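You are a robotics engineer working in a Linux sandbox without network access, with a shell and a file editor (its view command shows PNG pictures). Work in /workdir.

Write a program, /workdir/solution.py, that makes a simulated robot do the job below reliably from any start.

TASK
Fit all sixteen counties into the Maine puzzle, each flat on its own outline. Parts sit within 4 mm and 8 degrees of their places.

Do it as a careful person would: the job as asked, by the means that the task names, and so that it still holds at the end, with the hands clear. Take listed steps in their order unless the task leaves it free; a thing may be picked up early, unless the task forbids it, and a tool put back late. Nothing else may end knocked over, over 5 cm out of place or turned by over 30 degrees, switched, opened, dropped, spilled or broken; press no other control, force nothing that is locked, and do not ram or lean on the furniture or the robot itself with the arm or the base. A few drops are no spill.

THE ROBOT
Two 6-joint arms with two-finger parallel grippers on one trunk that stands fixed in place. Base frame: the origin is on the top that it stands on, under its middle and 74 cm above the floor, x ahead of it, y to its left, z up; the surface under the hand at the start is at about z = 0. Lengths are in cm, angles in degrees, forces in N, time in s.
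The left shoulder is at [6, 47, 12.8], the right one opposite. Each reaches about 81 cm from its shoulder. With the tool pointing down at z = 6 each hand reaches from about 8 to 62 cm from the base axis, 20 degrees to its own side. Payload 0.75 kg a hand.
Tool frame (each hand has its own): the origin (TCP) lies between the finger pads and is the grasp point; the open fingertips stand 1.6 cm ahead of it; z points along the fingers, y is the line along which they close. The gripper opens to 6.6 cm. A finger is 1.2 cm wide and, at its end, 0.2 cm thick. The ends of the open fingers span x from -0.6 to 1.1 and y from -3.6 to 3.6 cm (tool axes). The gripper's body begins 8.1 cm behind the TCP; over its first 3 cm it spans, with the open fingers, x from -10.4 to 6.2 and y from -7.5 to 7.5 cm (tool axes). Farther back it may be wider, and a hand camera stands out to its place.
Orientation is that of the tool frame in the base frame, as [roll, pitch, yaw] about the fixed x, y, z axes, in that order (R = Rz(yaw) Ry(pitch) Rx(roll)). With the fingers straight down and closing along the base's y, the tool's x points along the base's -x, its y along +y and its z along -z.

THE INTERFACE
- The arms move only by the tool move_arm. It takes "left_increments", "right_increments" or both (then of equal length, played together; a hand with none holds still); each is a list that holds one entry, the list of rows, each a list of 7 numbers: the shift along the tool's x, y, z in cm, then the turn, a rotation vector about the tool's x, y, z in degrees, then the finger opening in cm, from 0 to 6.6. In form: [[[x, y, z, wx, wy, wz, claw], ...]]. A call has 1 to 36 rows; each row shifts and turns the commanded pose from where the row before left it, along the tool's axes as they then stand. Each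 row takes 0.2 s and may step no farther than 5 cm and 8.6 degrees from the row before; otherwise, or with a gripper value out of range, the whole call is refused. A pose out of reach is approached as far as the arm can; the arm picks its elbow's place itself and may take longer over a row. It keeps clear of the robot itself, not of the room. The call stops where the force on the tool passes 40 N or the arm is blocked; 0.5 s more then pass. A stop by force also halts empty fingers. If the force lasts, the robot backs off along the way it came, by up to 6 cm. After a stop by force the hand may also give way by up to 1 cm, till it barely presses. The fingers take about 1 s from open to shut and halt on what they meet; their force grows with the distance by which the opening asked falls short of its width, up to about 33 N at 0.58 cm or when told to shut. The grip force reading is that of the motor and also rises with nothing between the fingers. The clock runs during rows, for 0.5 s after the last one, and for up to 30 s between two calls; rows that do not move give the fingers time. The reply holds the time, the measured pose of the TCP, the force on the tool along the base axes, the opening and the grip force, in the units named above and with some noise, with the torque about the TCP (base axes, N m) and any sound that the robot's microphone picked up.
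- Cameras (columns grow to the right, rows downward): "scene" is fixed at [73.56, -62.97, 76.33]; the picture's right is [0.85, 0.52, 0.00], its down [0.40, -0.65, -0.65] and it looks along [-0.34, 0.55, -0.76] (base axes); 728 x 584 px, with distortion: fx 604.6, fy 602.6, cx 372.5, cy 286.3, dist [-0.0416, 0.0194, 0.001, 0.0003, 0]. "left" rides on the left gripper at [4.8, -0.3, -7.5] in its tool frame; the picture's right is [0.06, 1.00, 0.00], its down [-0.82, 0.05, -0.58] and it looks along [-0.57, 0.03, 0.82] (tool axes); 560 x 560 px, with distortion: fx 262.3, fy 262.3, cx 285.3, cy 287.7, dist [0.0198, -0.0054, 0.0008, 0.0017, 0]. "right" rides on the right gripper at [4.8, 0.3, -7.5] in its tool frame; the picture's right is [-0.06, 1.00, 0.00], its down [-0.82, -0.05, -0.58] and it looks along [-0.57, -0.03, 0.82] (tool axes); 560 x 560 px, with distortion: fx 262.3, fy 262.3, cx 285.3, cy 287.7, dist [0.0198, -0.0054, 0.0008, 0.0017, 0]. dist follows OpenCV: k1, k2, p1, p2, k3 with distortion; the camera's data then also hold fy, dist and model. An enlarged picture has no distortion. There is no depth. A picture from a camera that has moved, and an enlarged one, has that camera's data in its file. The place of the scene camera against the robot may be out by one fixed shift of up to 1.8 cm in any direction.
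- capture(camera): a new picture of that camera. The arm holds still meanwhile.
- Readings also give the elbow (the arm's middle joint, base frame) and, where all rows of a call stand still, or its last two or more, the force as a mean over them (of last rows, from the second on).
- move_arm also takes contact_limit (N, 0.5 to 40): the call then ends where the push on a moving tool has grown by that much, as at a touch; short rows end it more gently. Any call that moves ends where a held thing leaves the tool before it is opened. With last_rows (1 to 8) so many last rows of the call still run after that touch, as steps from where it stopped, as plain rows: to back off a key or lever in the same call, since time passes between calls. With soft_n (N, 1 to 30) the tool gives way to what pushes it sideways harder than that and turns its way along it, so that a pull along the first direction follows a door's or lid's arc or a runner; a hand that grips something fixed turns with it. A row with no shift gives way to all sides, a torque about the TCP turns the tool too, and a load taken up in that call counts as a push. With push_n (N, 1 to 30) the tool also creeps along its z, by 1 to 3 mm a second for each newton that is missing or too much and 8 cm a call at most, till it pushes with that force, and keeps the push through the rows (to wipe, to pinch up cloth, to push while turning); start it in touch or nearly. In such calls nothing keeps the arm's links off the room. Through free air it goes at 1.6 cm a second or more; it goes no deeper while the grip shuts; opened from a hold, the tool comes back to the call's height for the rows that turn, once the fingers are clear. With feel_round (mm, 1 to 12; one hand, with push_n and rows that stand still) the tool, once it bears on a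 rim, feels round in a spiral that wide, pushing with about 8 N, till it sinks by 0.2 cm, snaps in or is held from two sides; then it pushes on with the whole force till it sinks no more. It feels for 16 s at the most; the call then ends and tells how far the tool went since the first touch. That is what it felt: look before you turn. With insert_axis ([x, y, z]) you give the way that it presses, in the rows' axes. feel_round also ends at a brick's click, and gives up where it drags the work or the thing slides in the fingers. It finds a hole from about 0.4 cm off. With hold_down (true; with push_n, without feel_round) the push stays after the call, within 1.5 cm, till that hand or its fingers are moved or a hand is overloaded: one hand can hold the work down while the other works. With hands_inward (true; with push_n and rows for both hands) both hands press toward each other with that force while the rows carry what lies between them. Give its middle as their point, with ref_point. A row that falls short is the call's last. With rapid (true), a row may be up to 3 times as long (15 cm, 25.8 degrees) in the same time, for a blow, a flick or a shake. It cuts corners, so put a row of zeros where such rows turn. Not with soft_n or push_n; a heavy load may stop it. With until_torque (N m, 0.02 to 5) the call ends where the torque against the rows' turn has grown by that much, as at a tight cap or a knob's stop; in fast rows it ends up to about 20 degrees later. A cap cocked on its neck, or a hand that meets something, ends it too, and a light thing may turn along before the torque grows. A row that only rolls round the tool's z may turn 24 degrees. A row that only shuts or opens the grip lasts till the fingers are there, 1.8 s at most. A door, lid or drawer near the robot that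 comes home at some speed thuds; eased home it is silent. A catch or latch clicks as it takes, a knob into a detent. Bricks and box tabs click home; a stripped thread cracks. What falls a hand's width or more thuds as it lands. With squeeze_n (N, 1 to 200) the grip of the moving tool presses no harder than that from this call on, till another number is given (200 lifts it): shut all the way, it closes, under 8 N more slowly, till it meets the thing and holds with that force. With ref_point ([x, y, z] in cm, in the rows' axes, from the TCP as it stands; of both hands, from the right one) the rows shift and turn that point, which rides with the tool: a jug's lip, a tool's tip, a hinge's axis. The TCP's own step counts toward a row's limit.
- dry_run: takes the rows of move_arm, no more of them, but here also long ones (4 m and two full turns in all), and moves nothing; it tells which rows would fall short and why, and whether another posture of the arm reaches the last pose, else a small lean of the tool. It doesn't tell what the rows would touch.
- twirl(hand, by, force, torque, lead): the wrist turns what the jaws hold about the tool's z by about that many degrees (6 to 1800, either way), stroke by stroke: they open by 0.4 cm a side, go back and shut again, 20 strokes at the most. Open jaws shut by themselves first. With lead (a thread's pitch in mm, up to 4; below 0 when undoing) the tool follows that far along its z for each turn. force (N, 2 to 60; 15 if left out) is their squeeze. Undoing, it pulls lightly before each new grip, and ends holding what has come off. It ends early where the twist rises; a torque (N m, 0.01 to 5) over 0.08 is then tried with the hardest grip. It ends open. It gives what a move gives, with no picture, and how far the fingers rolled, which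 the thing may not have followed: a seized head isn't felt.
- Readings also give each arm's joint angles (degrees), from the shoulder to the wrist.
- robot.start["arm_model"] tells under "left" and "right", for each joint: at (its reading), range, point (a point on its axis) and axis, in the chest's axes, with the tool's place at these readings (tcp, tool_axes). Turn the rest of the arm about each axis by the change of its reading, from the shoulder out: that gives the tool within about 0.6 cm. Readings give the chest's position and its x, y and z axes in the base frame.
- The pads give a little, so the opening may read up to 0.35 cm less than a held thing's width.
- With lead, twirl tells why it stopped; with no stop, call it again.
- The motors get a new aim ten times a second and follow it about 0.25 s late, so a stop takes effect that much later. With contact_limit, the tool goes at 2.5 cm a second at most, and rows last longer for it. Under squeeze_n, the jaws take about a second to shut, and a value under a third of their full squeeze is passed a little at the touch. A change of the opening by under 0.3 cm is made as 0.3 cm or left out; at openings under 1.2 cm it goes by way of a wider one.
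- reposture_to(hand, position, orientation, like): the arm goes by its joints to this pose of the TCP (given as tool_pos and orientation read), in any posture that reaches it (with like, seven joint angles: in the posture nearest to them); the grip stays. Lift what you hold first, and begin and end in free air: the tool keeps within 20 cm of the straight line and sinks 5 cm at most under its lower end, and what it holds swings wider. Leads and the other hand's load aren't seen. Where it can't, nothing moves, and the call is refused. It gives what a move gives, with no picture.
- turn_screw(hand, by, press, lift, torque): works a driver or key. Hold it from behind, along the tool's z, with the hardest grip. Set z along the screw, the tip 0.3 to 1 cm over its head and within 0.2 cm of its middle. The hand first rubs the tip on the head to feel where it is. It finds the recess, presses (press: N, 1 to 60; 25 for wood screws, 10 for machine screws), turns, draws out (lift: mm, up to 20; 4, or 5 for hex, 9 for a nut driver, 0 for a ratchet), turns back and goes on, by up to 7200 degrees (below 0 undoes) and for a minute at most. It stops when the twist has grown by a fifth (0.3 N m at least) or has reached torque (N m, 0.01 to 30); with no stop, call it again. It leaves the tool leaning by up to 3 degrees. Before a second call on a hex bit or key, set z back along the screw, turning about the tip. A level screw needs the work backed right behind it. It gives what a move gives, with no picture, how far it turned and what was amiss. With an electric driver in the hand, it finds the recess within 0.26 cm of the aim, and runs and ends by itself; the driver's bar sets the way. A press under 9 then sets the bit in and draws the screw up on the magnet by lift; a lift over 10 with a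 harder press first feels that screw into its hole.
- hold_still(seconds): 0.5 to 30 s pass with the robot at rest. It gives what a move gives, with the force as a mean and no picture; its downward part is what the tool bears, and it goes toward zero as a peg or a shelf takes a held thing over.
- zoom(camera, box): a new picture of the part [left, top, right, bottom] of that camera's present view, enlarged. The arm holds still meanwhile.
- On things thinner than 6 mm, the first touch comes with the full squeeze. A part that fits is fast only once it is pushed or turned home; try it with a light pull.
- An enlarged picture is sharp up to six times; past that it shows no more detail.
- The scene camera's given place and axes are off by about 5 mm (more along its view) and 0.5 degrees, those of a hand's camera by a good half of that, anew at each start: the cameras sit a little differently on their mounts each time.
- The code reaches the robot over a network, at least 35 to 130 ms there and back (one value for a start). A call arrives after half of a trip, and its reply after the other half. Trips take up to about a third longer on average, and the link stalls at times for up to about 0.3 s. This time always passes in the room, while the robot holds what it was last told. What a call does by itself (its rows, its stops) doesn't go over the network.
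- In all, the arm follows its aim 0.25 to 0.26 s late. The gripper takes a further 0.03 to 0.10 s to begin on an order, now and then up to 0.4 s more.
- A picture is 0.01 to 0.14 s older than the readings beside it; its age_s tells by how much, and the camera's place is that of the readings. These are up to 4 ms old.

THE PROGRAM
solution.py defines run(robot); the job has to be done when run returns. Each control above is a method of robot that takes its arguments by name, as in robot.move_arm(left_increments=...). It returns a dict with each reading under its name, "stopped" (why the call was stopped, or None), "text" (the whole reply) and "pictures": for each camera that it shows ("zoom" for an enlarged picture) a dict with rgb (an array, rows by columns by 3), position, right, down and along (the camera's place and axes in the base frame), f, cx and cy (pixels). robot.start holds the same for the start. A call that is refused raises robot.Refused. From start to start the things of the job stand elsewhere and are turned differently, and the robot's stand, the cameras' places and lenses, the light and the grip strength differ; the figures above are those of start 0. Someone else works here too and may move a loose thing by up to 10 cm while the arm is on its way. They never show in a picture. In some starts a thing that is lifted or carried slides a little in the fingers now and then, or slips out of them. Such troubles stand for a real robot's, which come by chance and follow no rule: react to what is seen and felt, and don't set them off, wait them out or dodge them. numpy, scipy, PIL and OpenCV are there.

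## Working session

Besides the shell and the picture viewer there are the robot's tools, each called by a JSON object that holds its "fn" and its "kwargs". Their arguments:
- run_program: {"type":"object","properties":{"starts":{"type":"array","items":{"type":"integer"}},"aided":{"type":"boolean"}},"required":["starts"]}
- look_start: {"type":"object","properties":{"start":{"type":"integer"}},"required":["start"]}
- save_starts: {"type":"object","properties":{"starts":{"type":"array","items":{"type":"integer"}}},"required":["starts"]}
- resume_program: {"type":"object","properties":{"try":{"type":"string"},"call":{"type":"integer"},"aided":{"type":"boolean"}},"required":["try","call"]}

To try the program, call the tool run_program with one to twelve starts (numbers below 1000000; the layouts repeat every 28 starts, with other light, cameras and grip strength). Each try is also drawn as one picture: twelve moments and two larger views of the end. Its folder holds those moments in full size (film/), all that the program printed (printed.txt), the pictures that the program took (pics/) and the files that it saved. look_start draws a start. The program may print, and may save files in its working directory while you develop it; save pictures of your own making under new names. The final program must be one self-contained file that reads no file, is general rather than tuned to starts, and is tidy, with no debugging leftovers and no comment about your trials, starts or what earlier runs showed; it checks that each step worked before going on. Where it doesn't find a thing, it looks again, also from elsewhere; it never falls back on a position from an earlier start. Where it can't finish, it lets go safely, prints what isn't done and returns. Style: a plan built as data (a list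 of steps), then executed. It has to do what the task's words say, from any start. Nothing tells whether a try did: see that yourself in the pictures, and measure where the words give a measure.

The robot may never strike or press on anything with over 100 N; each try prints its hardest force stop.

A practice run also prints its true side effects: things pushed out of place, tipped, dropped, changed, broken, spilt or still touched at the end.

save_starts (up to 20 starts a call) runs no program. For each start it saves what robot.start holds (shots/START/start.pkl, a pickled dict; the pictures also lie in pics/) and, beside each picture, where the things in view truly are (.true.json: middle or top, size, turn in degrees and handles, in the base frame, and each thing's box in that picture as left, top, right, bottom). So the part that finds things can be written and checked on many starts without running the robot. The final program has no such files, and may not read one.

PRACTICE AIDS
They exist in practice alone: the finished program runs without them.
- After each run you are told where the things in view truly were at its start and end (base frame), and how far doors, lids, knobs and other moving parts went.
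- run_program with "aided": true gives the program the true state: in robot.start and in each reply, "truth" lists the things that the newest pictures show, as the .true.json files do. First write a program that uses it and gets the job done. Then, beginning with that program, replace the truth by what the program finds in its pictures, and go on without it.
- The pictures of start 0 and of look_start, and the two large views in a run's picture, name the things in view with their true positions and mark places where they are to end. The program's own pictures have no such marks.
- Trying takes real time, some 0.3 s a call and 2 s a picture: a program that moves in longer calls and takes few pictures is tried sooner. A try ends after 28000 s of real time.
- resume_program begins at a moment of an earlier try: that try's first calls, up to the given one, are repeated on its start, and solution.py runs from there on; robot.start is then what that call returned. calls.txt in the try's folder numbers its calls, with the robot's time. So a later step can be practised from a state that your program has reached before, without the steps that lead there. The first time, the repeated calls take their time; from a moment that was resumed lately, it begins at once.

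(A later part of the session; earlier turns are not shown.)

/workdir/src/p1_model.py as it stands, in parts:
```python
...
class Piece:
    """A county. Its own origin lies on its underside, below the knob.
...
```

{"fn": "run_program", "kwargs": {"starts": [1076,1077,1078,1079,1080,1081,1082,1083,1084,1085,1086,1087]}}

```text
start 1076: the program ran to its end; ended at 749 s after 634 calls; force stops 0; side effects: none; picture: runs/048_start1076/film.png
truly, at the start (base frame, cm): puzzle frame middle [34.5, 2.0, 1.3], turned 90.0 degrees; aroostook piece middle [42.8, -27.0, 1.9], turned 76.0 degrees; somerset piece middle [38.4, 39.3, 1.9], turned 62.0 degrees; piscataquis piece middle [29.2, -21.6, 1.9], turned 21.0 degrees; penobscot piece middle [35.7, 23.5, 1.9], turned 157.0 degrees; washington piece middle [14.3, -20.8, 1.6], turned -141.0 degrees; oxford piece middle [17.4, 27.1, 1.9], turned -111.0 degrees; franklin piece middle [30.1, -35.8, 1.9], turned 15.0 degrees; hancock piece middle [23.4, 39.2, 1.9], turned 147.0 degrees; kennebec piece middle [50.1, -38.8, 1.9], turned -95.0 degrees; waldo piece middle [25.9, 19.8, 1.9], turned -14.0 degrees; cumberland piece middle [39.5, -15.3, 1.9], turned -106.0 degrees; york piece middle [49.7, 30.3, 1.9], turned -145.0 degrees; androscoggin piece middle [36.0, -38.0, 1.9], turned -167.0 degrees; lincoln piece middle [46.5, 24.1, 1.9], turned 83.0 degrees; sagadahoc piece middle [23.7, -38.2, 1.9], turned -171.0 degrees
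truly, at the end (base frame, cm): puzzle frame middle [34.6, 2.0, 1.3], turned 90.0 degrees; aroostook piece middle [26.0, 2.5, 2.6], turned 90.0 degrees; somerset piece middle [31.9, -2.7, 2.6], turned 90.0 degrees; piscataquis piece middle [30.7, 0.8, 2.6], turned 90.0 degrees; penobscot piece middle [32.6, 4.3, 2.6], turned 90.0 degrees; washington piece middle [35.9, 9.5, 2.6], turned 90.0 degrees; oxford piece middle [39.6, -7.0, 2.6], turned 90.0 degrees; franklin piece middle [36.0, -5.0, 2.6], turned 90.0 degrees; hancock piece middle [38.1, 5.9, 2.6], turned 90.0 degrees; kennebec piece middle [40.3, -1.5, 2.6], turned 90.0 degrees; waldo piece middle [39.5, 2.1, 2.6], turned 91.0 degrees; cumberland piece middle [45.1, -4.8, 2.6], turned 90.0 degrees; york piece middle [47.3, -6.5, 2.6], turned 90.0 degrees; androscoggin piece middle [41.8, -4.2, 2.6], turned 89.0 degrees; lincoln piece middle [43.5, 0.7, 2.6], turned 90.0 degrees; sagadahoc piece middle [44.5, -1.9, 2.6], turned 89.0 degrees
fit Lincoln: Lincoln is gone
All sixteen counties are in place.

start 1077: the program ran to its end; ended at 981 s after 760 calls; force stops 0; side effects: none; picture: runs/048_start1077/film.png
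truly, at the start (base frame, cm): puzzle frame middle [49.5, 7.0, 1.3], turned 90.0 degrees; aroostook piece middle [57.8, -22.0, 1.9], turned 76.0 degrees; somerset piece middle [48.3, 47.7, 1.9], turned -4.0 degrees; piscataquis piece middle [29.9, -24.4, 1.6], turned -169.0 degrees; penobscot piece middle [51.1, 27.9, 1.9], turned 114.0 degrees; washington piece middle [41.4, -22.6, 1.9], turned -145.0 degrees; oxford piece middle [42.0, 36.4, 1.9], turned 93.0 degrees; franklin piece middle [51.2, -34.2, 1.9], turned 123.0 degrees; hancock piece middle [19.7, 39.3, 1.3], turned 170.0 degrees; kennebec piece middle [60.7, -33.4, 1.9], turned 163.0 degrees; waldo piece middle [30.9, 29.5, 1.6], turned 133.0 degrees; cumberland piece middle [53.1, -10.8, 1.9], turned 92.0 degrees; york piece middle [63.7, 40.3, 1.9], turned -143.0 degrees; androscoggin piece middle [60.7, -10.4, 1.9], turned 122.0 degrees; lincoln piece middle [63.9, 27.6, 1.9], turned -147.0 degrees; sagadahoc piece middle [35.3, -35.9, 1.9], turned 126.0 degrees
truly, at the end (base frame, cm): puzzle frame middle [49.5, 7.0, 1.3], turned 90.0 degrees; aroostook piece middle [40.9, 7.5, 2.6], turned 90.0 degrees; somerset piece middle [46.9, 2.4, 2.6], turned 90.0 degrees; piscataquis piece middle [45.6, 5.8, 2.6], turned 90.0 degrees; penobscot piece middle [47.5, 9.2, 2.6], turned 90.0 degrees; washington piece middle [50.9, 14.5, 2.6], turned 90.0 degrees; oxford piece middle [54.5, -2.0, 2.6], turned 90.0 degrees; franklin piece middle [51.0, 0.0, 2.6], turned 90.0 degrees; hancock piece middle [53.1, 10.8, 2.6], turned 90.0 degrees; kennebec piece middle [55.5, 3.5, 2.6], turned 90.0 degrees; waldo piece middle [54.5, 7.1, 2.6], turned 90.0 degrees; cumberland piece middle [60.1, 0.2, 2.6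], turned 90.0 degrees; york piece middle [62.3, -1.5, 2.6], turned 90.0 degrees; androscoggin piece middle [56.7, 0.8, 2.6], turned 90.0 degrees; lincoln piece middle [58.4, 5.7, 2.6], turned 90.0 degrees; sagadahoc piece middle [59.5, 3.2, 2.6], turned 90.0 degrees
fit Oxford: Oxford is gone
All sixteen counties are in place.

start 1078: the program ran to its end; ended at 944 s after 752 calls; force stops 0; side effects: none; picture: runs/048_start1078/film.png
truly, at the start (base frame, cm): puzzle frame middle [49.5, 7.0, 1.3], turned 90.0 degrees; aroostook piece middle [57.8, -22.0, 1.9], turned 76.0 degrees; somerset piece middle [45.7, 50.1, 1.9], turned 4.0 degrees; piscataquis piece middle [38.0, -13.1, 1.9], turned 20.0 degrees; penobscot piece middle [51.1, 27.9, 1.9], turned 114.0 degrees; washington piece middle [40.4, -26.6, 1.9], turned 125.0 degrees; oxford piece middle [42.0, 36.4, 1.9], turned 93.0 degrees; franklin piece middle [52.1, -33.0, 1.9], turned 64.0 degrees; hancock piece middle [36.7, 43.7, 1.9], turned 180.0 degrees; kennebec piece middle [62.7, -34.1, 1.9], turned 83.0 degrees; waldo piece middle [33.4, 25.0, 1.9], turned 66.0 degrees; cumberland piece middle [53.1, -10.8, 1.9], turned 92.0 degrees; york piece middle [65.9, 33.2, 1.9], turned 47.0 degrees; androscoggin piece middle [46.8, -14.7, 1.9], turned -179.0 degrees; lincoln piece middle [63.5, 26.5, 1.9], turned -79.0 degrees; sagadahoc piece middle [43.0, -34.5, 1.9], turned 99.0 degrees
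truly, at the end (base frame, cm): puzzle frame middle [49.5, 7.0, 1.3], turned 90.0 degrees; aroostook piece middle [40.9, 7.5, 2.6], turned 90.0 degrees; somerset piece middle [46.9, 2.4, 2.6], turned 90.0 degrees; piscataquis piece middle [45.6, 5.8, 2.6], turned 90.0 degrees; penobscot piece middle [47.6, 9.2, 2.6], turned 91.0 degrees; washington piece middle [50.9, 14.5, 2.6], turned 90.0 degrees; oxford piece middle [54.5, -2.1, 2.6], turned 90.0 degrees; franklin piece middle [51.0, 0.0, 2.6], turned 90.0 degrees; hancock piece middle [53.1, 10.8, 2.6], turned 90.0 degrees; kennebec piece middle [55.3, 3.5, 2.6], turned 89.0 degrees; waldo piece middle [54.5, 7.1, 2.6], turned 89.0 degrees; cumberland piece middle [60.0, 0.2, 2.6], turned 89.0 degrees; york piece middle [62.2, -1.6, 2.6], turned 90.0 degrees; androscoggin piece middle [56.7, 0.7, 2.6], turned 90.0 degrees; lincoln piece middle [58.4, 5.6, 2.6], turned 89.0 degrees; sagadahoc piece middle [59.4, 3.1, 2.6], turned 90.0 degrees
fit Sagadahoc: Sagadahoc is gone
All sixteen counties are in place.

start 1079: the program ran to its end; ended at 932 s after 769 calls; force stops 0; side effects: none; picture: runs/048_start1079/film.png
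truly, at the start (base frame, cm): puzzle frame middle [44.5, 2.0, 1.3], turned 90.0 degrees; aroostook piece middle [52.8, -27.0, 1.9], turned 76.0 degrees; somerset piece middle [48.4, 39.3, 1.9], turned 62.0 degrees; piscataquis piece middle [37.7, -16.5, 1.9], turned 115.0 degrees; penobscot piece middle [46.1, 22.9, 1.9], turned 114.0 degrees; washington piece middle [26.5, -34.4, 1.8], turned -95.0 degrees; oxford piece middle [28.7, 25.5, 1.9], turned -4.0 degrees; franklin piece middle [44.7, -39.1, 1.9], turned -119.0 degrees; hancock piece middle [34.0, 37.5, 1.9], turned 89.0 degrees; kennebec piece middle [54.5, -40.2, 1.9], turned 159.0 degrees; waldo piece middle [35.0, 28.5, 1.9], turned -44.0 degrees; cumberland piece middle [48.1, -15.8, 1.9], turned 92.0 degrees; york piece middle [59.0, 26.0, 1.9], turned 92.0 degrees; androscoggin piece middle [55.7, -15.4, 1.9], turned 122.0 degrees; lincoln piece middle [57.3, 18.4, 1.9], turned 111.0 degrees; sagadahoc piece middle [35.8, -40.0, 1.9], turned 29.0 degrees
truly, at the end (base frame, cm): puzzle frame middle [44.6, 2.1, 1.3], turned 90.0 degrees; aroostook piece middle [36.0, 2.6, 2.6], turned 90.0 degrees; somerset piece middle [41.9, -2.7, 2.6], turned 90.0 degrees; piscataquis piece middle [40.7, 0.8, 2.6], turned 90.0 degrees; penobscot piece middle [42.7, 4.3, 2.6], turned 91.0 degrees; washington piece middle [45.9, 9.5, 2.6], turned 90.0 degrees; oxford piece middle [49.4, -7.0, 2.6], turned 90.0 degrees; franklin piece middle [46.1, -5.0, 2.6], turned 90.0 degrees; hancock piece middle [48.2, 5.8, 2.6], turned 90.0 degrees; kennebec piece middle [50.3, -1.4, 2.6], turned 90.0 degrees; waldo piece middle [49.5, 2.1, 2.6], turned 90.0 degrees; cumberland piece middle [55.2, -4.8, 2.6], turned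 90.0 degrees; york piece middle [57.3, -6.5, 2.6], turned 90.0 degrees; androscoggin piece middle [51.9, -4.3, 2.6], turned 89.0 degrees; lincoln piece middle [53.4, 0.8, 2.6], turned 89.0 degrees; sagadahoc piece middle [54.5, -1.9, 2.6], turned 92.0 degrees
All sixteen counties are in place.

start 1080: the program ran to its end; ended at 958 s after 759 calls; force stops 0; side effects: none; picture: runs/048_start1080/film.png
truly, at the start (base frame, cm): puzzle frame middle [49.1, 1.5, 1.3], turned 91.0 degrees; aroostook piece middle [57.7, -27.4, 1.9], turned 77.0 degrees; somerset piece middle [51.0, 42.8, 1.9], turned -11.0 degrees; piscataquis piece middle [41.9, -20.6, 1.9], turned 105.0 degrees; penobscot piece middle [47.0, 22.1, 1.9], turned -7.0 degrees; washington piece middle [34.0, -35.8, 1.9], turned 12.0 degrees; oxford piece middle [37.2, 37.5, 1.9], turned 155.0 degrees; franklin piece middle [52.2, -38.4, 1.9], turned 65.0 degrees; hancock piece middle [30.4, 26.8, 1.7], turned -70.0 degrees; kennebec piece middle [62.6, -35.3, 1.9], turned 56.0 degrees; waldo piece middle [33.8, 17.9, 1.9], turned -11.0 degrees; cumberland piece middle [52.9, -16.2, 1.9], turned 93.0 degrees; york piece middle [59.6, 29.7, 1.9], turned 54.0 degrees; androscoggin piece middle [60.5, -15.7, 1.9], turned 122.0 degrees; lincoln piece middle [62.4, 21.0, 1.9], turned 47.0 degrees; sagadahoc piece middle [43.1, -40.0, 1.9], turned 100.0 degrees
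truly, at the end (base frame, cm): puzzle frame middle [49.1, 1.6, 1.3], turned 91.0 degrees; aroostook piece middle [40.5, 1.9, 2.6], turned 90.0 degrees; somerset piece middle [46.5, -3.2, 2.6], turned 91.0 degrees; piscataquis piece middle [45.3, 0.3, 2.6], turned 91.0 degrees; penobscot piece middle [47.2, 3.8, 2.6], turned 91.0 degrees; washington piece middle [50.4, 9.1, 2.6], turned 91.0 degrees; oxford piece middle [54.2, -7.4, 2.6], turned 91.0 degrees; franklin piece middle [50.7, -5.4, 2.6], turned 91.0 degrees; hancock piece middle [52.7, 5.4, 2.6], turned 90.0 degrees; kennebec piece middle [55.0, -1.9, 2.6], turned 91.0 degrees; waldo piece middle [54.0, 1.7, 2.6], turned 90.0 degrees; cumberland piece middle [59.7, -5.2, 2.6], turned 91.0 degrees; york piece middle [62.0, -6.8, 2.6], turned 91.0 degrees; androscoggin piece middle [56.5, -4.6, 2.6], turned 90.0 degrees; lincoln piece middle [58.0, 0.4, 2.6], turned 91.0 degrees; sagadahoc piece middle [59.1, -2.2, 2.6], turned 91.0 degrees
All sixteen counties are in place.

start 1081: the program ran to its end; ended at 997 s after 803 calls; force stops 0; side effects: none; picture: runs/048_start1081/film.png
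truly, at the start (base frame, cm): puzzle frame middle [49.5, 7.0, 1.3], turned 90.0 degrees; aroostook piece middle [57.8, -22.0, 1.9], turned 76.0 degrees; somerset piece middle [43.6, 46.6, 1.9], turned 133.0 degrees; piscataquis piece middle [43.7, -12.3, 1.9], turned -172.0 degrees; penobscot piece middle [51.1, 27.9, 1.9], turned 114.0 degrees; washington piece middle [23.5, -24.5, 1.3], turned 88.0 degrees; oxford piece middle [42.0, 36.4, 1.9], turned 93.0 degrees; franklin piece middle [45.0, -33.7, 1.9], turned 164.0 degrees; hancock piece middle [29.8, 42.9, 1.6], turned -82.0 degrees; kennebec piece middle [62.6, -29.9, 1.9], turned 55.0 degrees; waldo piece middle [32.0, 31.8, 1.8], turned -124.0 degrees; cumberland piece middle [53.1, -10.8, 1.9], turned 92.0 degrees; york piece middle [62.0, 32.3, 1.9], turned -18.0 degrees; androscoggin piece middle [60.7, -10.4, 1.9], turned 122.0 degrees; lincoln piece middle [55.4, 47.0, 1.9], turned -168.0 degrees; sagadahoc piece middle [37.9, -35.4, 1.9], turned -101.0 degrees
truly, at the end (base frame, cm): puzzle frame middle [49.5, 7.0, 1.3], turned 90.0 degrees; aroostook piece middle [40.9, 7.5, 2.6], turned 90.0 degrees; somerset piece middle [46.8, 2.4, 2.6], turned 89.0 degrees; piscataquis piece middle [45.6, 5.8, 2.6], turned 90.0 degrees; penobscot piece middle [47.6, 9.3, 2.6], turned 90.0 degrees; washington piece middle [50.8, 14.5, 2.6], turned 90.0 degrees; oxford piece middle [54.6, -2.1, 2.6], turned 90.0 degrees; franklin piece middle [50.9, 0.0, 2.6], turned 90.0 degrees; hancock piece middle [53.1, 10.8, 2.6], turned 90.0 degrees; kennebec piece middle [55.4, 3.5, 2.6], turned 89.0 degrees; waldo piece middle [54.5, 7.1, 2.6], turned 90.0 degrees; cumberland piece middle [60.1, 0.2, 2.6],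 turned 90.0 degrees; york piece middle [62.2, -1.5, 2.6], turned 90.0 degrees; androscoggin piece middle [56.7, 0.7, 2.6], turned 90.0 degrees; lincoln piece middle [58.4, 5.6, 2.6], turned 89.0 degrees; sagadahoc piece middle [59.4, 3.0, 2.6], turned 90.0 degrees
fit Sagadahoc: Sagadahoc is gone
All sixteen counties are in place.

start 1082: the program ran to its end; ended at 957 s after 787 calls; force stops 0; side effects: none; picture: runs/048_start1082/film.png
truly, at the start (base frame, cm): puzzle frame middle [49.5, 7.0, 1.3], turned 90.0 degrees; aroostook piece middle [57.8, -22.0, 1.9], turned 76.0 degrees; somerset piece middle [53.7, 50.4, 1.9], turned 27.0 degrees; piscataquis piece middle [35.5, -14.1, 1.9], turned 116.0 degrees; penobscot piece middle [51.1, 27.9, 1.9], turned 114.0 degrees; washington piece middle [36.0, -26.7, 1.9], turned -176.0 degrees; oxford piece middle [36.6, 23.7, 1.9], turned -77.0 degrees; franklin piece middle [45.7, -26.4, 1.9], turned -171.0 degrees; hancock piece middle [37.9, 32.8, 1.9], turned 11.0 degrees; kennebec piece middle [65.7, -33.8, 1.9], turned -127.0 degrees; waldo piece middle [22.1, 43.1, 1.3], turned -115.0 degrees; cumberland piece middle [53.1, -10.8, 1.9], turned 92.0 degrees; york piece middle [62.5, 33.0, 1.9], turned -123.0 degrees; androscoggin piece middle [60.7, -10.4, 1.9], turned 122.0 degrees; lincoln piece middle [62.0, 24.3, 1.9], turned 110.0 degrees; sagadahoc piece middle [43.0, -34.5, 1.9], turned 99.0 degrees
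truly, at the end (base frame, cm): puzzle frame middle [49.5, 7.0, 1.3], turned 90.0 degrees; aroostook piece middle [40.9, 7.5, 2.6], turned 90.0 degrees; somerset piece middle [46.8, 2.4, 2.6], turned 90.0 degrees; piscataquis piece middle [45.6, 5.8, 2.6], turned 90.0 degrees; penobscot piece middle [47.6, 9.3, 2.6], turned 90.0 degrees; washington piece middle [50.8, 14.5, 2.6], turned 90.0 degrees; oxford piece middle [54.6, -2.1, 2.6], turned 90.0 degrees; franklin piece middle [50.8, 0.0, 2.6], turned 90.0 degrees; hancock piece middle [53.1, 10.8, 2.6], turned 90.0 degrees; kennebec piece middle [55.5, 3.4, 2.6], turned 89.0 degrees; waldo piece middle [54.5, 7.1, 2.6], turned 90.0 degrees; cumberland piece middle [60.0, 0.1, 2.6], turned 90.0 degrees; york piece middle [62.2, -1.5, 2.6], turned 90.0 degrees; androscoggin piece middle [56.7, 0.8, 2.6], turned 90.0 degrees; lincoln piece middle [58.4, 5.6, 2.6], turned 88.0 degrees; sagadahoc piece middle [59.4, 3.1, 2.6], turned 89.0 degrees
All sixteen counties are in place.

start 1083: the program ran to its end; ended at 969 s after 787 calls; force stops 0; side effects: none; picture: runs/048_start1083/film.png
truly, at the start (base frame, cm): puzzle frame middle [49.9, 7.5, 1.3], turned 91.0 degrees; aroostook piece middle [58.7, -21.4, 1.9], turned 77.0 degrees; somerset piece middle [53.3, 44.8, 1.9], turned 63.0 degrees; piscataquis piece middle [42.8, -14.6, 1.9], turned 105.0 degrees; penobscot piece middle [48.6, 30.9, 1.9], turned -178.0 degrees; washington piece middle [19.9, -21.1, 1.3], turned 26.0 degrees; oxford piece middle [34.6, 33.7, 1.9], turned -36.0 degrees; franklin piece middle [52.2, -34.9, 1.9], turned -156.0 degrees; hancock piece middle [38.9, 42.9, 1.9], turned 89.0 degrees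; kennebec piece middle [60.5, -35.2, 1.9], turned -65.0 degrees; waldo piece middle [35.4, 23.6, 1.9], turned -36.0 degrees; cumberland piece middle [53.7, -10.2, 1.9], turned 93.0 degrees; york piece middle [65.2, 31.8, 1.9], turned 28.0 degrees; androscoggin piece middle [60.6, -11.1, 1.9], turned -89.0 degrees; lincoln piece middle [62.1, 25.0, 1.9], turned 111.0 degrees; sagadahoc piece middle [35.9, -35.3, 1.9], turned -144.0 degrees
truly, at the end (base frame, cm): puzzle frame middle [50.0, 7.6, 1.3], turned 91.0 degrees; aroostook piece middle [41.4, 7.9, 2.6], turned 91.0 degrees; somerset piece middle [47.4, 3.0, 2.6], turned 91.0 degrees; piscataquis piece middle [46.1, 6.4, 2.6], turned 91.0 degrees; penobscot piece middle [48.0, 9.9, 2.6], turned 91.0 degrees; washington piece middle [51.2, 15.1, 2.6], turned 91.0 degrees; oxford piece middle [55.2, -1.3, 2.6], turned 91.0 degrees; franklin piece middle [51.7, 0.6, 2.6], turned 90.0 degrees; hancock piece middle [53.4, 11.5, 2.6], turned 92.0 degrees; kennebec piece middle [55.9, 4.3, 2.6], turned 91.0 degrees; waldo piece middle [54.9, 7.8, 2.6], turned 91.0 degrees; cumberland piece middle [60.7, 1.0, 2.6], turned 91.0 degrees; york piece middle [62.9, -0.6, 2.6], turned 91.0 degrees; androscoggin piece middle [57.4, 1.5, 2.6], turned 91.0 degrees; lincoln piece middle [58.9, 6.4, 2.6], turned 90.0 degrees; sagadahoc piece middle [60.1, 3.9, 2.6], turned 91.0 degrees
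All sixteen counties are in place.

start 1084: the program ran to its end; ended at 1002 s after 756 calls; force stops 0; side effects: none; picture: runs/048_start1084/film.png
truly, at the start (base frame, cm): puzzle frame middle [49.8, -3.7, 1.3], turned 91.0 degrees; aroostook piece middle [58.7, -32.5, 1.9], turned 77.0 degrees; somerset piece middle [52.9, 33.7, 1.9], turned 63.0 degrees; piscataquis piece middle [36.9, -25.3, 1.9], turned 99.0 degrees; penobscot piece middle [50.9, 17.3, 1.9], turned 115.0 degrees; washington piece middle [41.4, -37.4, 1.9], turned 126.0 degrees; oxford piece middle [41.7, 25.5, 1.9], turned 94.0 degrees; franklin piece middle [54.3, -45.3, 1.9], turned 117.0 degrees; hancock piece middle [38.6, 31.6, 1.9], turned 90.0 degrees; kennebec piece middle [62.2, -44.8, 1.9], turned -100.0 degrees; waldo piece middle [34.8, 14.9, 1.9], turned 2.0 degrees; cumberland piece middle [53.7, -21.4, 1.9], turned 93.0 degrees; york piece middle [64.3, 29.4, 1.9], turned 155.0 degrees; androscoggin piece middle [59.8, -19.7, 1.9], turned 75.0 degrees; lincoln piece middle [63.7, 20.5, 1.9], turned 169.0 degrees; sagadahoc piece middle [44.2, -45.3, 1.9], turned 100.0 degrees
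truly, at the end (base frame, cm): puzzle frame middle [49.8, -3.7, 1.3], turned 91.0 degrees; aroostook piece middle [41.1, -3.4, 2.6], turned 91.0 degrees; somerset piece middle [47.2, -8.4, 2.6], turned 91.0 degrees; piscataquis piece middle [45.9, -5.0, 2.6], turned 91.0 degrees; penobscot piece middle [47.9, -1.5, 2.6], turned 92.0 degrees; washington piece middle [51.0, 3.8, 2.6], turned 91.0 degrees; oxford piece middle [54.9, -12.6, 2.6], turned 91.0 degrees; franklin piece middle [51.3, -10.7, 2.6], turned 92.0 degrees; hancock piece middle [53.3, 0.2, 2.6], turned 91.0 degrees; kennebec piece middle [55.7, -7.1, 2.6], turned 91.0 degrees; waldo piece middle [54.8, -3.5, 2.6], turned 92.0 degrees; cumberland piece middle [60.5, -10.3, 2.6], turned 91.0 degrees; york piece middle [62.7, -11.9, 2.6], turned 91.0 degrees; androscoggin piece middle [57.1, -9.8, 2.6], turned 91.0 degrees; lincoln piece middle [58.8, -5.0, 2.6], turned 90.0 degrees; sagadahoc piece middle [59.8, -7.5, 2.6], turned 91.0 degrees
All sixteen counties are in place.

start 1085: the program ran to its end; ended at 956 s after 751 calls; force stops 0; side effects: none; picture: runs/048_start1085/film.png
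truly, at the start (base frame, cm): puzzle frame middle [48.9, 6.4, 1.3], turned 91.0 degrees; aroostook piece middle [57.5, -22.5, 1.9], turned 77.0 degrees; somerset piece middle [52.4, 43.7, 1.9], turned 63.0 degrees; piscataquis piece middle [42.7, -10.3, 1.9], turned -86.0 degrees; penobscot piece middle [50.3, 27.4, 1.9], turned 114.0 degrees; washington piece middle [32.6, -27.1, 1.9], turned 4.0 degrees; oxford piece middle [41.1, 35.7, 1.9], turned 93.0 degrees; franklin piece middle [52.0, -33.6, 1.9], turned 65.0 degrees; hancock piece middle [38.0, 41.8, 1.9], turned 89.0 degrees; kennebec piece middle [62.6, -33.1, 1.9], turned -93.0 degrees; waldo piece middle [29.9, 43.2, 1.6], turned 20.0 degrees; cumberland piece middle [53.1, -10.0, 1.9], turned 58.0 degrees; york piece middle [59.4, 34.6, 1.9], turned 54.0 degrees; androscoggin piece middle [62.0, -11.9, 1.9], turned 96.0 degrees; lincoln piece middle [65.4, 25.4, 1.9], turned -147.0 degrees; sagadahoc piece middle [39.4, -35.3, 1.9], turned -78.0 degrees
truly, at the end (base frame, cm): puzzle frame middle [48.9, 6.4, 1.3], turned 91.0 degrees; aroostook piece middle [40.3, 6.8, 2.6], turned 91.0 degrees; somerset piece middle [46.2, 1.7, 2.6], turned 91.0 degrees; piscataquis piece middle [45.0, 5.2, 2.6], turned 91.0 degrees; penobscot piece middle [47.0, 8.7, 2.6], turned 91.0 degrees; washington piece middle [50.2, 13.9, 2.6], turned 91.0 degrees; oxford piece middle [54.0, -2.5, 2.6], turned 91.0 degrees; franklin piece middle [50.4, -0.5, 2.6], turned 91.0 degrees; hancock piece middle [52.4, 10.3, 2.6], turned 91.0 degrees; kennebec piece middle [54.9, 3.0, 2.6], turned 91.0 degrees; waldo piece middle [53.8, 6.6, 2.6], turned 91.0 degrees; cumberland piece middle [59.5, -0.2, 2.6], turned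 90.0 degrees; york piece middle [61.7, -1.9, 2.6], turned 92.0 degrees; androscoggin piece middle [56.1, 0.2, 2.6], turned 91.0 degrees; lincoln piece middle [57.8, 5.2, 2.6], turned 90.0 degrees; sagadahoc piece middle [58.9, 2.7, 2.6], turned 91.0 degrees
fit Penobscot: Penobscot is gone
All sixteen counties are in place.

start 1086: the program ran to its end; ended at 1024 s after 834 calls; force stops 0; side effects: none; picture: runs/048_start1086/film.png
truly, at the start (base frame, cm): puzzle frame middle [46.7, 7.9, 1.3], turned 92.0 degrees; aroostook piece middle [55.8, -20.9, 1.9], turned 78.0 degrees; somerset piece middle [48.4, 49.0, 1.9], turned -172.0 degrees; piscataquis piece middle [18.3, -28.2, 1.3], turned -26.0 degrees; penobscot piece middle [47.7, 28.9, 1.9], turned 115.0 degrees; washington piece middle [37.8, -20.4, 1.9], turned -2.0 degrees; oxford piece middle [38.4, 37.1, 1.9], turned 94.0 degrees; franklin piece middle [50.5, -32.0, 1.9], turned 66.0 degrees; hancock piece middle [27.0, 39.6, 1.6], turned -1.0 degrees; kennebec piece middle [60.8, -28.6, 1.9], turned 57.0 degrees; waldo piece middle [35.7, 43.9, 1.9], turned -127.0 degrees; cumberland piece middle [50.8, -9.7, 1.9], turned 94.0 degrees; york piece middle [60.5, 31.9, 1.9], turned -160.0 degrees; androscoggin piece middle [62.6, -7.9, 1.9], turned -51.0 degrees; lincoln piece middle [62.4, 42.5, 1.9], turned 8.0 degrees; sagadahoc piece middle [37.0, -31.8, 1.9], turned 112.0 degrees
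truly, at the end (base frame, cm): puzzle frame middle [46.8, 7.9, 1.3], turned 92.0 degrees; aroostook piece middle [38.2, 8.1, 2.6], turned 92.0 degrees; somerset piece middle [44.3, 3.1, 2.6], turned 92.0 degrees; piscataquis piece middle [43.0, 6.5, 2.6], turned 92.0 degrees; penobscot piece middle [44.8, 10.1, 2.6], turned 92.0 degrees; washington piece middle [48.0, 15.4, 2.6], turned 92.0 degrees; oxford piece middle [52.1, -1.0, 2.6], turned 92.0 degrees; franklin piece middle [48.5, 0.9, 2.6], turned 91.0 degrees; hancock piece middle [50.3, 11.7, 2.6], turned 92.0 degrees; kennebec piece middle [52.8, 4.5, 2.6], turned 91.0 degrees; waldo piece middle [51.8, 8.1, 2.6], turned 92.0 degrees; cumberland piece middle [57.6, 1.3, 2.6], turned 92.0 degrees; york piece middle [59.8, -0.3, 2.6], turned 92.0 degrees; androscoggin piece middle [54.3, 1.8, 2.6], turned 92.0 degrees; lincoln piece middle [55.8, 6.7, 2.6], turned 91.0 degrees; sagadahoc piece middle [56.9, 4.2, 2.6], turned 92.0 degrees
fit Aroostook: the piece slipped out
fit Washington: Washington is gone
All sixteen counties are in place.

start 1087: the program ran to its end; ended at 947 s after 749 calls; force stops 0; side effects: none; picture: runs/048_start1087/film.png
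truly, at the start (base frame, cm): puzzle frame middle [43.4, 2.5, 1.3], turned 92.0 degrees; aroostook piece middle [52.8, -26.2, 1.9], turned 78.0 degrees; somerset piece middle [48.7, 35.8, 1.9], turned 5.0 degrees; piscataquis piece middle [38.0, -18.3, 1.9], turned -45.0 degrees; penobscot piece middle [43.7, 21.1, 1.9], turned 92.0 degrees; washington piece middle [30.0, -31.7, 1.9], turned 23.0 degrees; oxford piece middle [23.5, 27.7, 1.7], turned -140.0 degrees; franklin piece middle [47.6, -37.4, 1.9], turned 66.0 degrees; hancock piece middle [31.6, 37.6, 1.9], turned 91.0 degrees; kennebec piece middle [61.2, -38.2, 1.9], turned -5.0 degrees; waldo piece middle [31.8, 29.2, 1.9], turned -119.0 degrees; cumberland piece middle [47.7, -15.1, 1.9], turned 94.0 degrees; york piece middle [57.6, 35.5, 1.9], turned 43.0 degrees; androscoggin piece middle [56.8, -14.7, 1.9], turned -155.0 degrees; lincoln piece middle [58.2, 20.5, 1.9], turned -163.0 degrees; sagadahoc piece middle [38.6, -39.2, 1.9], turned 101.0 degrees
truly, at the end (base frame, cm): puzzle frame middle [43.5, 2.6, 1.3], turned 92.0 degrees; aroostook piece middle [34.9, 2.7, 2.6], turned 92.0 degrees; somerset piece middle [41.0, -2.2, 2.6], turned 92.0 degrees; piscataquis piece middle [39.7, 1.2, 2.6], turned 93.0 degrees; penobscot piece middle [41.5, 4.7, 2.6], turned 93.0 degrees; washington piece middle [44.5, 10.1, 2.6], turned 92.0 degrees; oxford piece middle [48.7, -6.3, 2.6], turned 92.0 degrees; franklin piece middle [45.1, -4.4, 2.6], turned 92.0 degrees; hancock piece middle [46.9, 6.5, 2.6], turned 91.0 degrees; kennebec piece middle [49.5, -0.6, 2.6], turned 92.0 degrees; waldo piece middle [48.4, 2.9, 2.6], turned 92.0 degrees; cumberland piece middle [54.3, -3.8, 2.6], turned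 92.0 degrees; york piece middle [56.6, -5.4, 2.6], turned 92.0 degrees; androscoggin piece middle [51.0, -3.4, 2.6], turned 92.0 degrees; lincoln piece middle [52.4, 1.6, 2.6], turned 92.0 degrees; sagadahoc piece middle [53.6, -0.8, 2.6], turned 92.0 degrees
All sixteen counties are in place.
```

```bash
cd /workdir && for d in runs/048*; do echo $d $(ls $d/pics 2>/dev/null | wc -l); done; python t86.py 048; cmp solution.py runs/048_start1087/solution.py && echo same-as-run; cat chk.py | head -40
```

```text
runs/048_start1076 628
runs/048_start1077 680
runs/048_start1078 676
runs/048_start1079 664
runs/048_start1080 656
runs/048_start1081 682
runs/048_start1082 676
runs/048_start1083 680
runs/048_start1084 650
runs/048_start1085 690
runs/048_start1086 754
runs/048_start1087 636
runs/048_start1076 frame 0.93 Knox share 0.99 turn,dx,dy [ 0.17 -0.   -0.09] tilt 1.7
runs/048_start1077 frame 0.9 Knox share 0.98 turn,dx,dy [-0.18  0.01 -0.05] tilt 0.9
runs/048_start1078 frame 0.97 Knox share 1.0 turn,dx,dy [ 0.02 -0.05 -0.12] tilt 1.0
runs/048_start1079 frame 0.98 Knox share 1.0 turn,dx,dy [-0.11  0.08 -0.06] tilt 1.3
runs/048_start1080 frame 0.97 Knox share 1.0 turn,dx,dy [ 0.1   0.03 -0.07] tilt 3.5
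runs/048_start1081 frame 0.92 Knox share 0.98 turn,dx,dy [-0.22 -0.07 -0.14] tilt 2.2
runs/048_start1082 frame 0.95 Knox share 1.0 turn,dx,dy [-0.17 -0.02 -0.07] tilt 1.4
runs/048_start1083 frame 0.97 Knox share 0.95 turn,dx,dy [-0.15 -0.02 -0.1 ] tilt 1.1
runs/048_start1084 frame 0.95 Knox share 1.0 turn,dx,dy [-0.87 -0.16 -0.15] tilt 1.5
runs/048_start1085 frame 0.89 Knox share 0.98 turn,dx,dy [-0.7  -0.03 -0.1 ] tilt 1.2
runs/048_start1086 frame 0.96 Knox share 0.98 turn,dx,dy [ 0.   -0.08 -0.12] tilt 1.4
runs/048_start1087 frame 0.98 Knox share 1.0 turn,dx,dy [-0.16 -0.   -0.09] tilt 2.1
same-as-run
# usage: chk.py "fx fy | x y yaw ..." in the truth list's order
from lib import *
import sys
ORD='Aroostook Somerset Piscataquis Penobscot Washington Oxford Franklin Hancock Kennebec Waldo Cumberland York Androscoggin Lincoln Sagadahoc'.split()
def rel(n):
    p=Piece(n); m=p.home[:2,3]+(p.outline.max(0)+p.outline.min(0))/2; return np.array([-m[1],m[0]])
if len(sys.argv)==1: print(' '.join(f'{n[:4]}({rel(n)[0]:.1f},{rel(n)[1]:.1f})' for n in ORD))
for a in sys.argv[1:]:
    v=np.array(a.split(),float).reshape(-1,2); print(' '.join(f'{n[:4]}{np.linalg.norm(x-v[0]-rel(n))*10:.1f}' for n,x in zip(ORD,v[1:])))
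```

View /workdir/view/a.png

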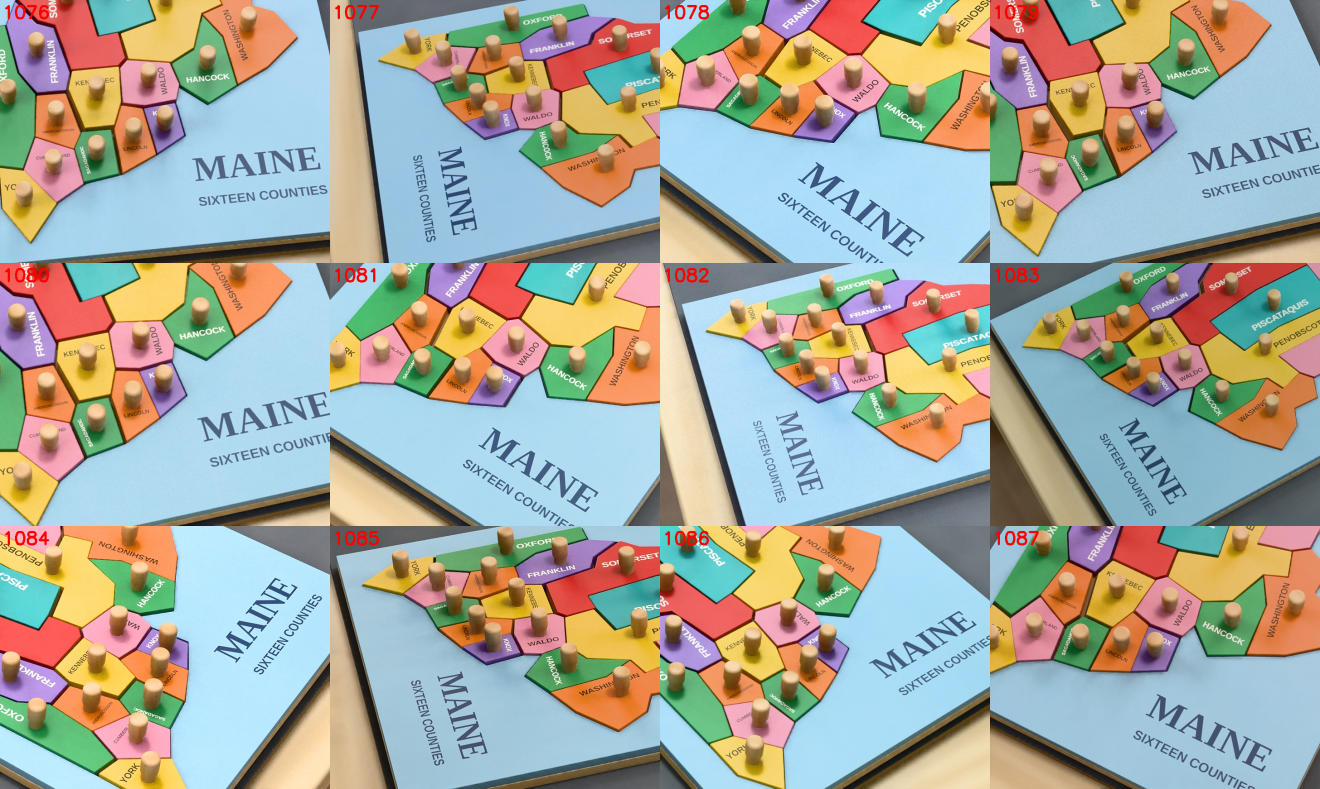

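View /workdir/runs/048_start1086/film.png

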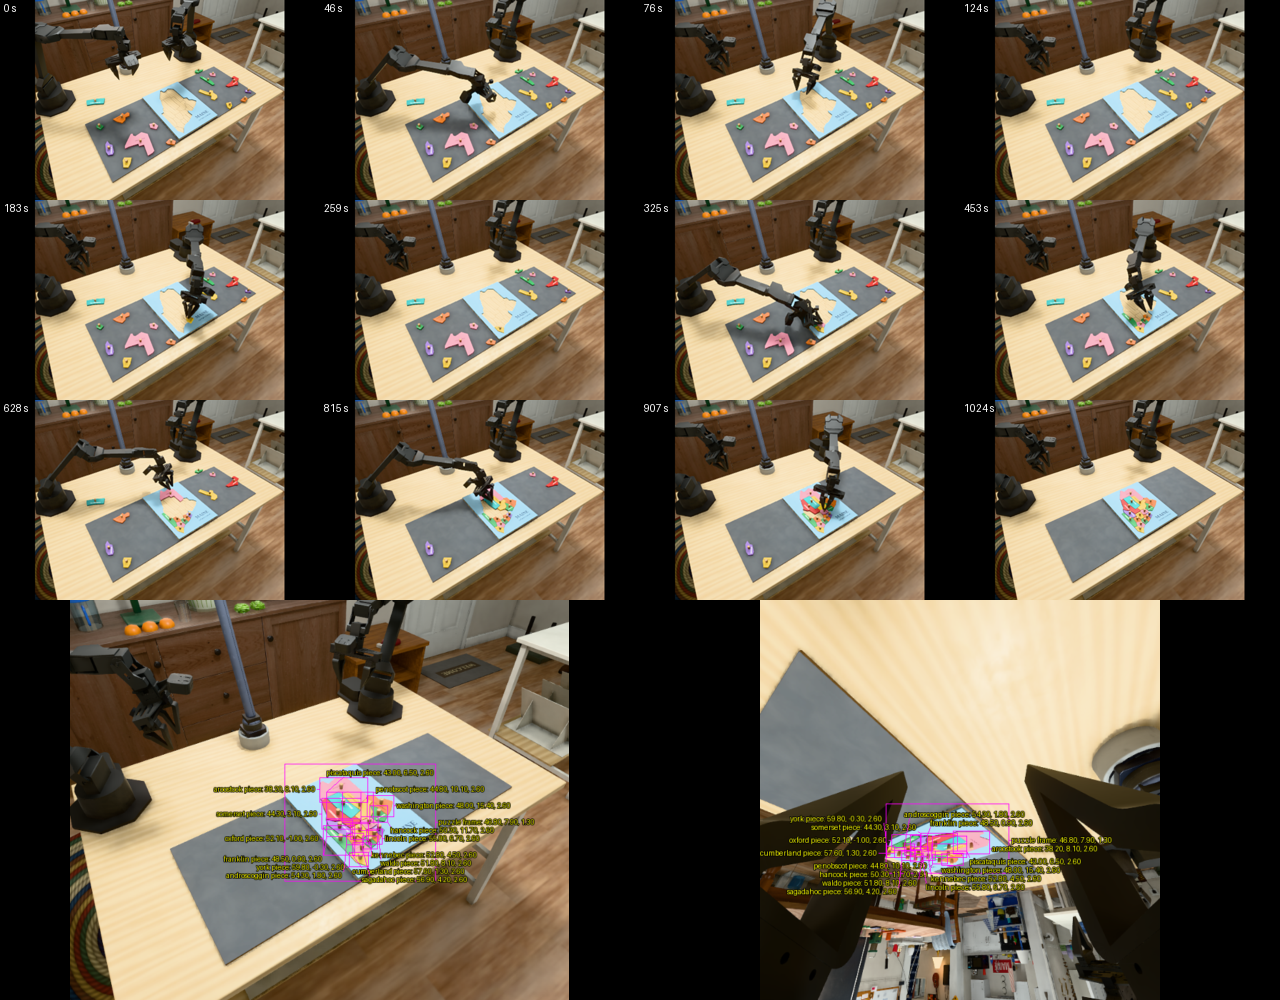

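```bash
cd /workdir && cat > t89.py <<'E'
from lib import *
ORD='Aroostook Somerset Piscataquis Penobscot Washington Oxford Franklin Hancock Kennebec Waldo Cumberland York Androscoggin Lincoln Sagadahoc'.split()
def rel(n):
    p=Piece(n); return p.home[:2,3]+(p.outline.max(0)+p.outline.min(0))/2
H=np.array([rel(n) for n in ORD])
D={
1076:"34.6 2.0 90 26.0 2.5 31.9 -2.7 30.7 0.8 32.6 4.3 35.9 9.5 39.6 -7.0 36.0 -5.0 38.1 5.9 40.3 -1.5 39.5 2.1 45.1 -4.8 47.3 -6.5 41.8 -4.2 43.5 0.7 44.5 -1.9",
1077:"49.5 7.0 90 40.9 7.5 46.9 2.4 45.6 5.8 47.5 9.2 50.9 14.5 54.5 -2.0 51.0 0.0 53.1 10.8 55.5 3.5 54.5 7.1 60.1 0.2 62.3 -1.5 56.7 0.8 58.4 5.7 59.5 3.2",
1078:"49.5 7.0 90 40.9 7.5 46.9 2.4 45.6 5.8 47.6 9.2 50.9 14.5 54.5 -2.1 51.0 0.0 53.1 10.8 55.3 3.5 54.5 7.1 60.0 0.2 62.2 -1.6 56.7 0.7 58.4 5.6 59.4 3.1",
1079:"44.6 2.1 90 36.0 2.6 41.9 -2.7 40.7 0.8 42.7 4.3 45.9 9.5 49.4 -7.0 46.1 -5.0 48.2 5.8 50.3 -1.4 49.5 2.1 55.2 -4.8 57.3 -6.5 51.9 -4.3 53.4 0.8 54.5 -1.9",
1080:"49.1 1.6 91 40.5 1.9 46.5 -3.2 45.3 0.3 47.2 3.8 50.4 9.1 54.2 -7.4 50.7 -5.4 52.7 5.4 55.0 -1.9 54.0 1.7 59.7 -5.2 62.0 -6.8 56.5 -4.6 58.0 0.4 59.1 -2.2",
1081:"49.5 7.0 90 40.9 7.5 46.8 2.4 45.6 5.8 47.6 9.3 50.8 14.5 54.6 -2.1 50.9 0.0 53.1 10.8 55.4 3.5 54.5 7.1 60.1 0.2 62.2 -1.5 56.7 0.7 58.4 5.6 59.4 3.0",
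1082:"49.5 7.0 90 40.9 7.5 46.8 2.4 45.6 5.8 47.6 9.3 50.8 14.5 54.6 -2.1 50.8 0.0 53.1 10.8 55.5 3.4 54.5 7.1 60.0 0.1 62.2 -1.5 56.7 0.8 58.4 5.6 59.4 3.1",
1083:"50.0 7.6 91 41.4 7.9 47.4 3.0 46.1 6.4 48.0 9.9 51.2 15.1 55.2 -1.3 51.7 0.6 53.4 11.5 55.9 4.3 54.9 7.8 60.7 1.0 62.9 -0.6 57.4 1.5 58.9 6.4 60.1 3.9",
1084:"49.8 -3.7 91 41.1 -3.4 47.2 -8.4 45.9 -5.0 47.9 -1.5 51.0 3.8 54.9 -12.6 51.3 -10.7 53.3 0.2 55.7 -7.1 54.8 -3.5 60.5 -10.3 62.7 -11.9 57.1 -9.8 58.8 -5.0 59.8 -7.5",
1085:"48.9 6.4 91 40.3 6.8 46.2 1.7 45.0 5.2 47.0 8.7 50.2 13.9 54.0 -2.5 50.4 -0.5 52.4 10.3 54.9 3.0 53.8 6.6 59.5 -0.2 61.7 -1.9 56.1 0.2 57.8 5.2 58.9 2.7",
1086:"46.8 7.9 92 38.2 8.1 44.3 3.1 43.0 6.5 44.8 10.1 48.0 15.4 52.1 -1.0 48.5 0.9 50.3 11.7 52.8 4.5 51.8 8.1 57.6 1.3 59.8 -0.3 54.3 1.8 55.8 6.7 56.9 4.2",
1087:"43.5 2.6 92 34.9 2.7 41.0 -2.2 39.7 1.2 41.5 4.7 44.5 10.1 48.7 -6.3 45.1 -4.4 46.9 6.5 49.5 -0.6 48.4 2.9 54.3 -3.8 56.6 -5.4 51.0 -3.4 52.4 1.6 53.6 -0.8"}
for s,t in D.items():
    v=np.array(t.split(),float); a=np.radians(v[2]); R=np.array([[np.cos(a),-np.sin(a)],[np.sin(a),np.cos(a)]])
    e=np.linalg.norm(v[3:].reshape(-1,2)-v[:2]-H@R.T,axis=1)*10
    print(s,'worst',ORD[e.argmax()],e.max().round(1),'mm; mean',e.mean().round(1))
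E
python t89.py; grep -il thud runs/048*/calls.txt; cat runs/048_start1086/printed.txt
```

```text
1076 worst Kennebec 2.2 mm; mean 1.2
1077 worst York 2.2 mm; mean 1.3
1078 worst Piscataquis 1.6 mm; mean 1.2
1079 worst Androscoggin 2.9 mm; mean 1.3
1080 worst Cumberland 2.4 mm; mean 1.2
1081 worst Oxford 2.0 mm; mean 1.3
1082 worst Oxford 2.0 mm; mean 1.2
1083 worst Piscataquis 2.3 mm; mean 1.5
1084 worst York 2.0 mm; mean 1.2
1085 worst Somerset 2.4 mm; mean 1.2
1086 worst Cumberland 2.6 mm; mean 1.4
1087 worst York 2.4 mm; mean 1.1
fit Aroostook: the piece slipped out
fit Washington: Washington is gone
All sixteen counties are in place.
```

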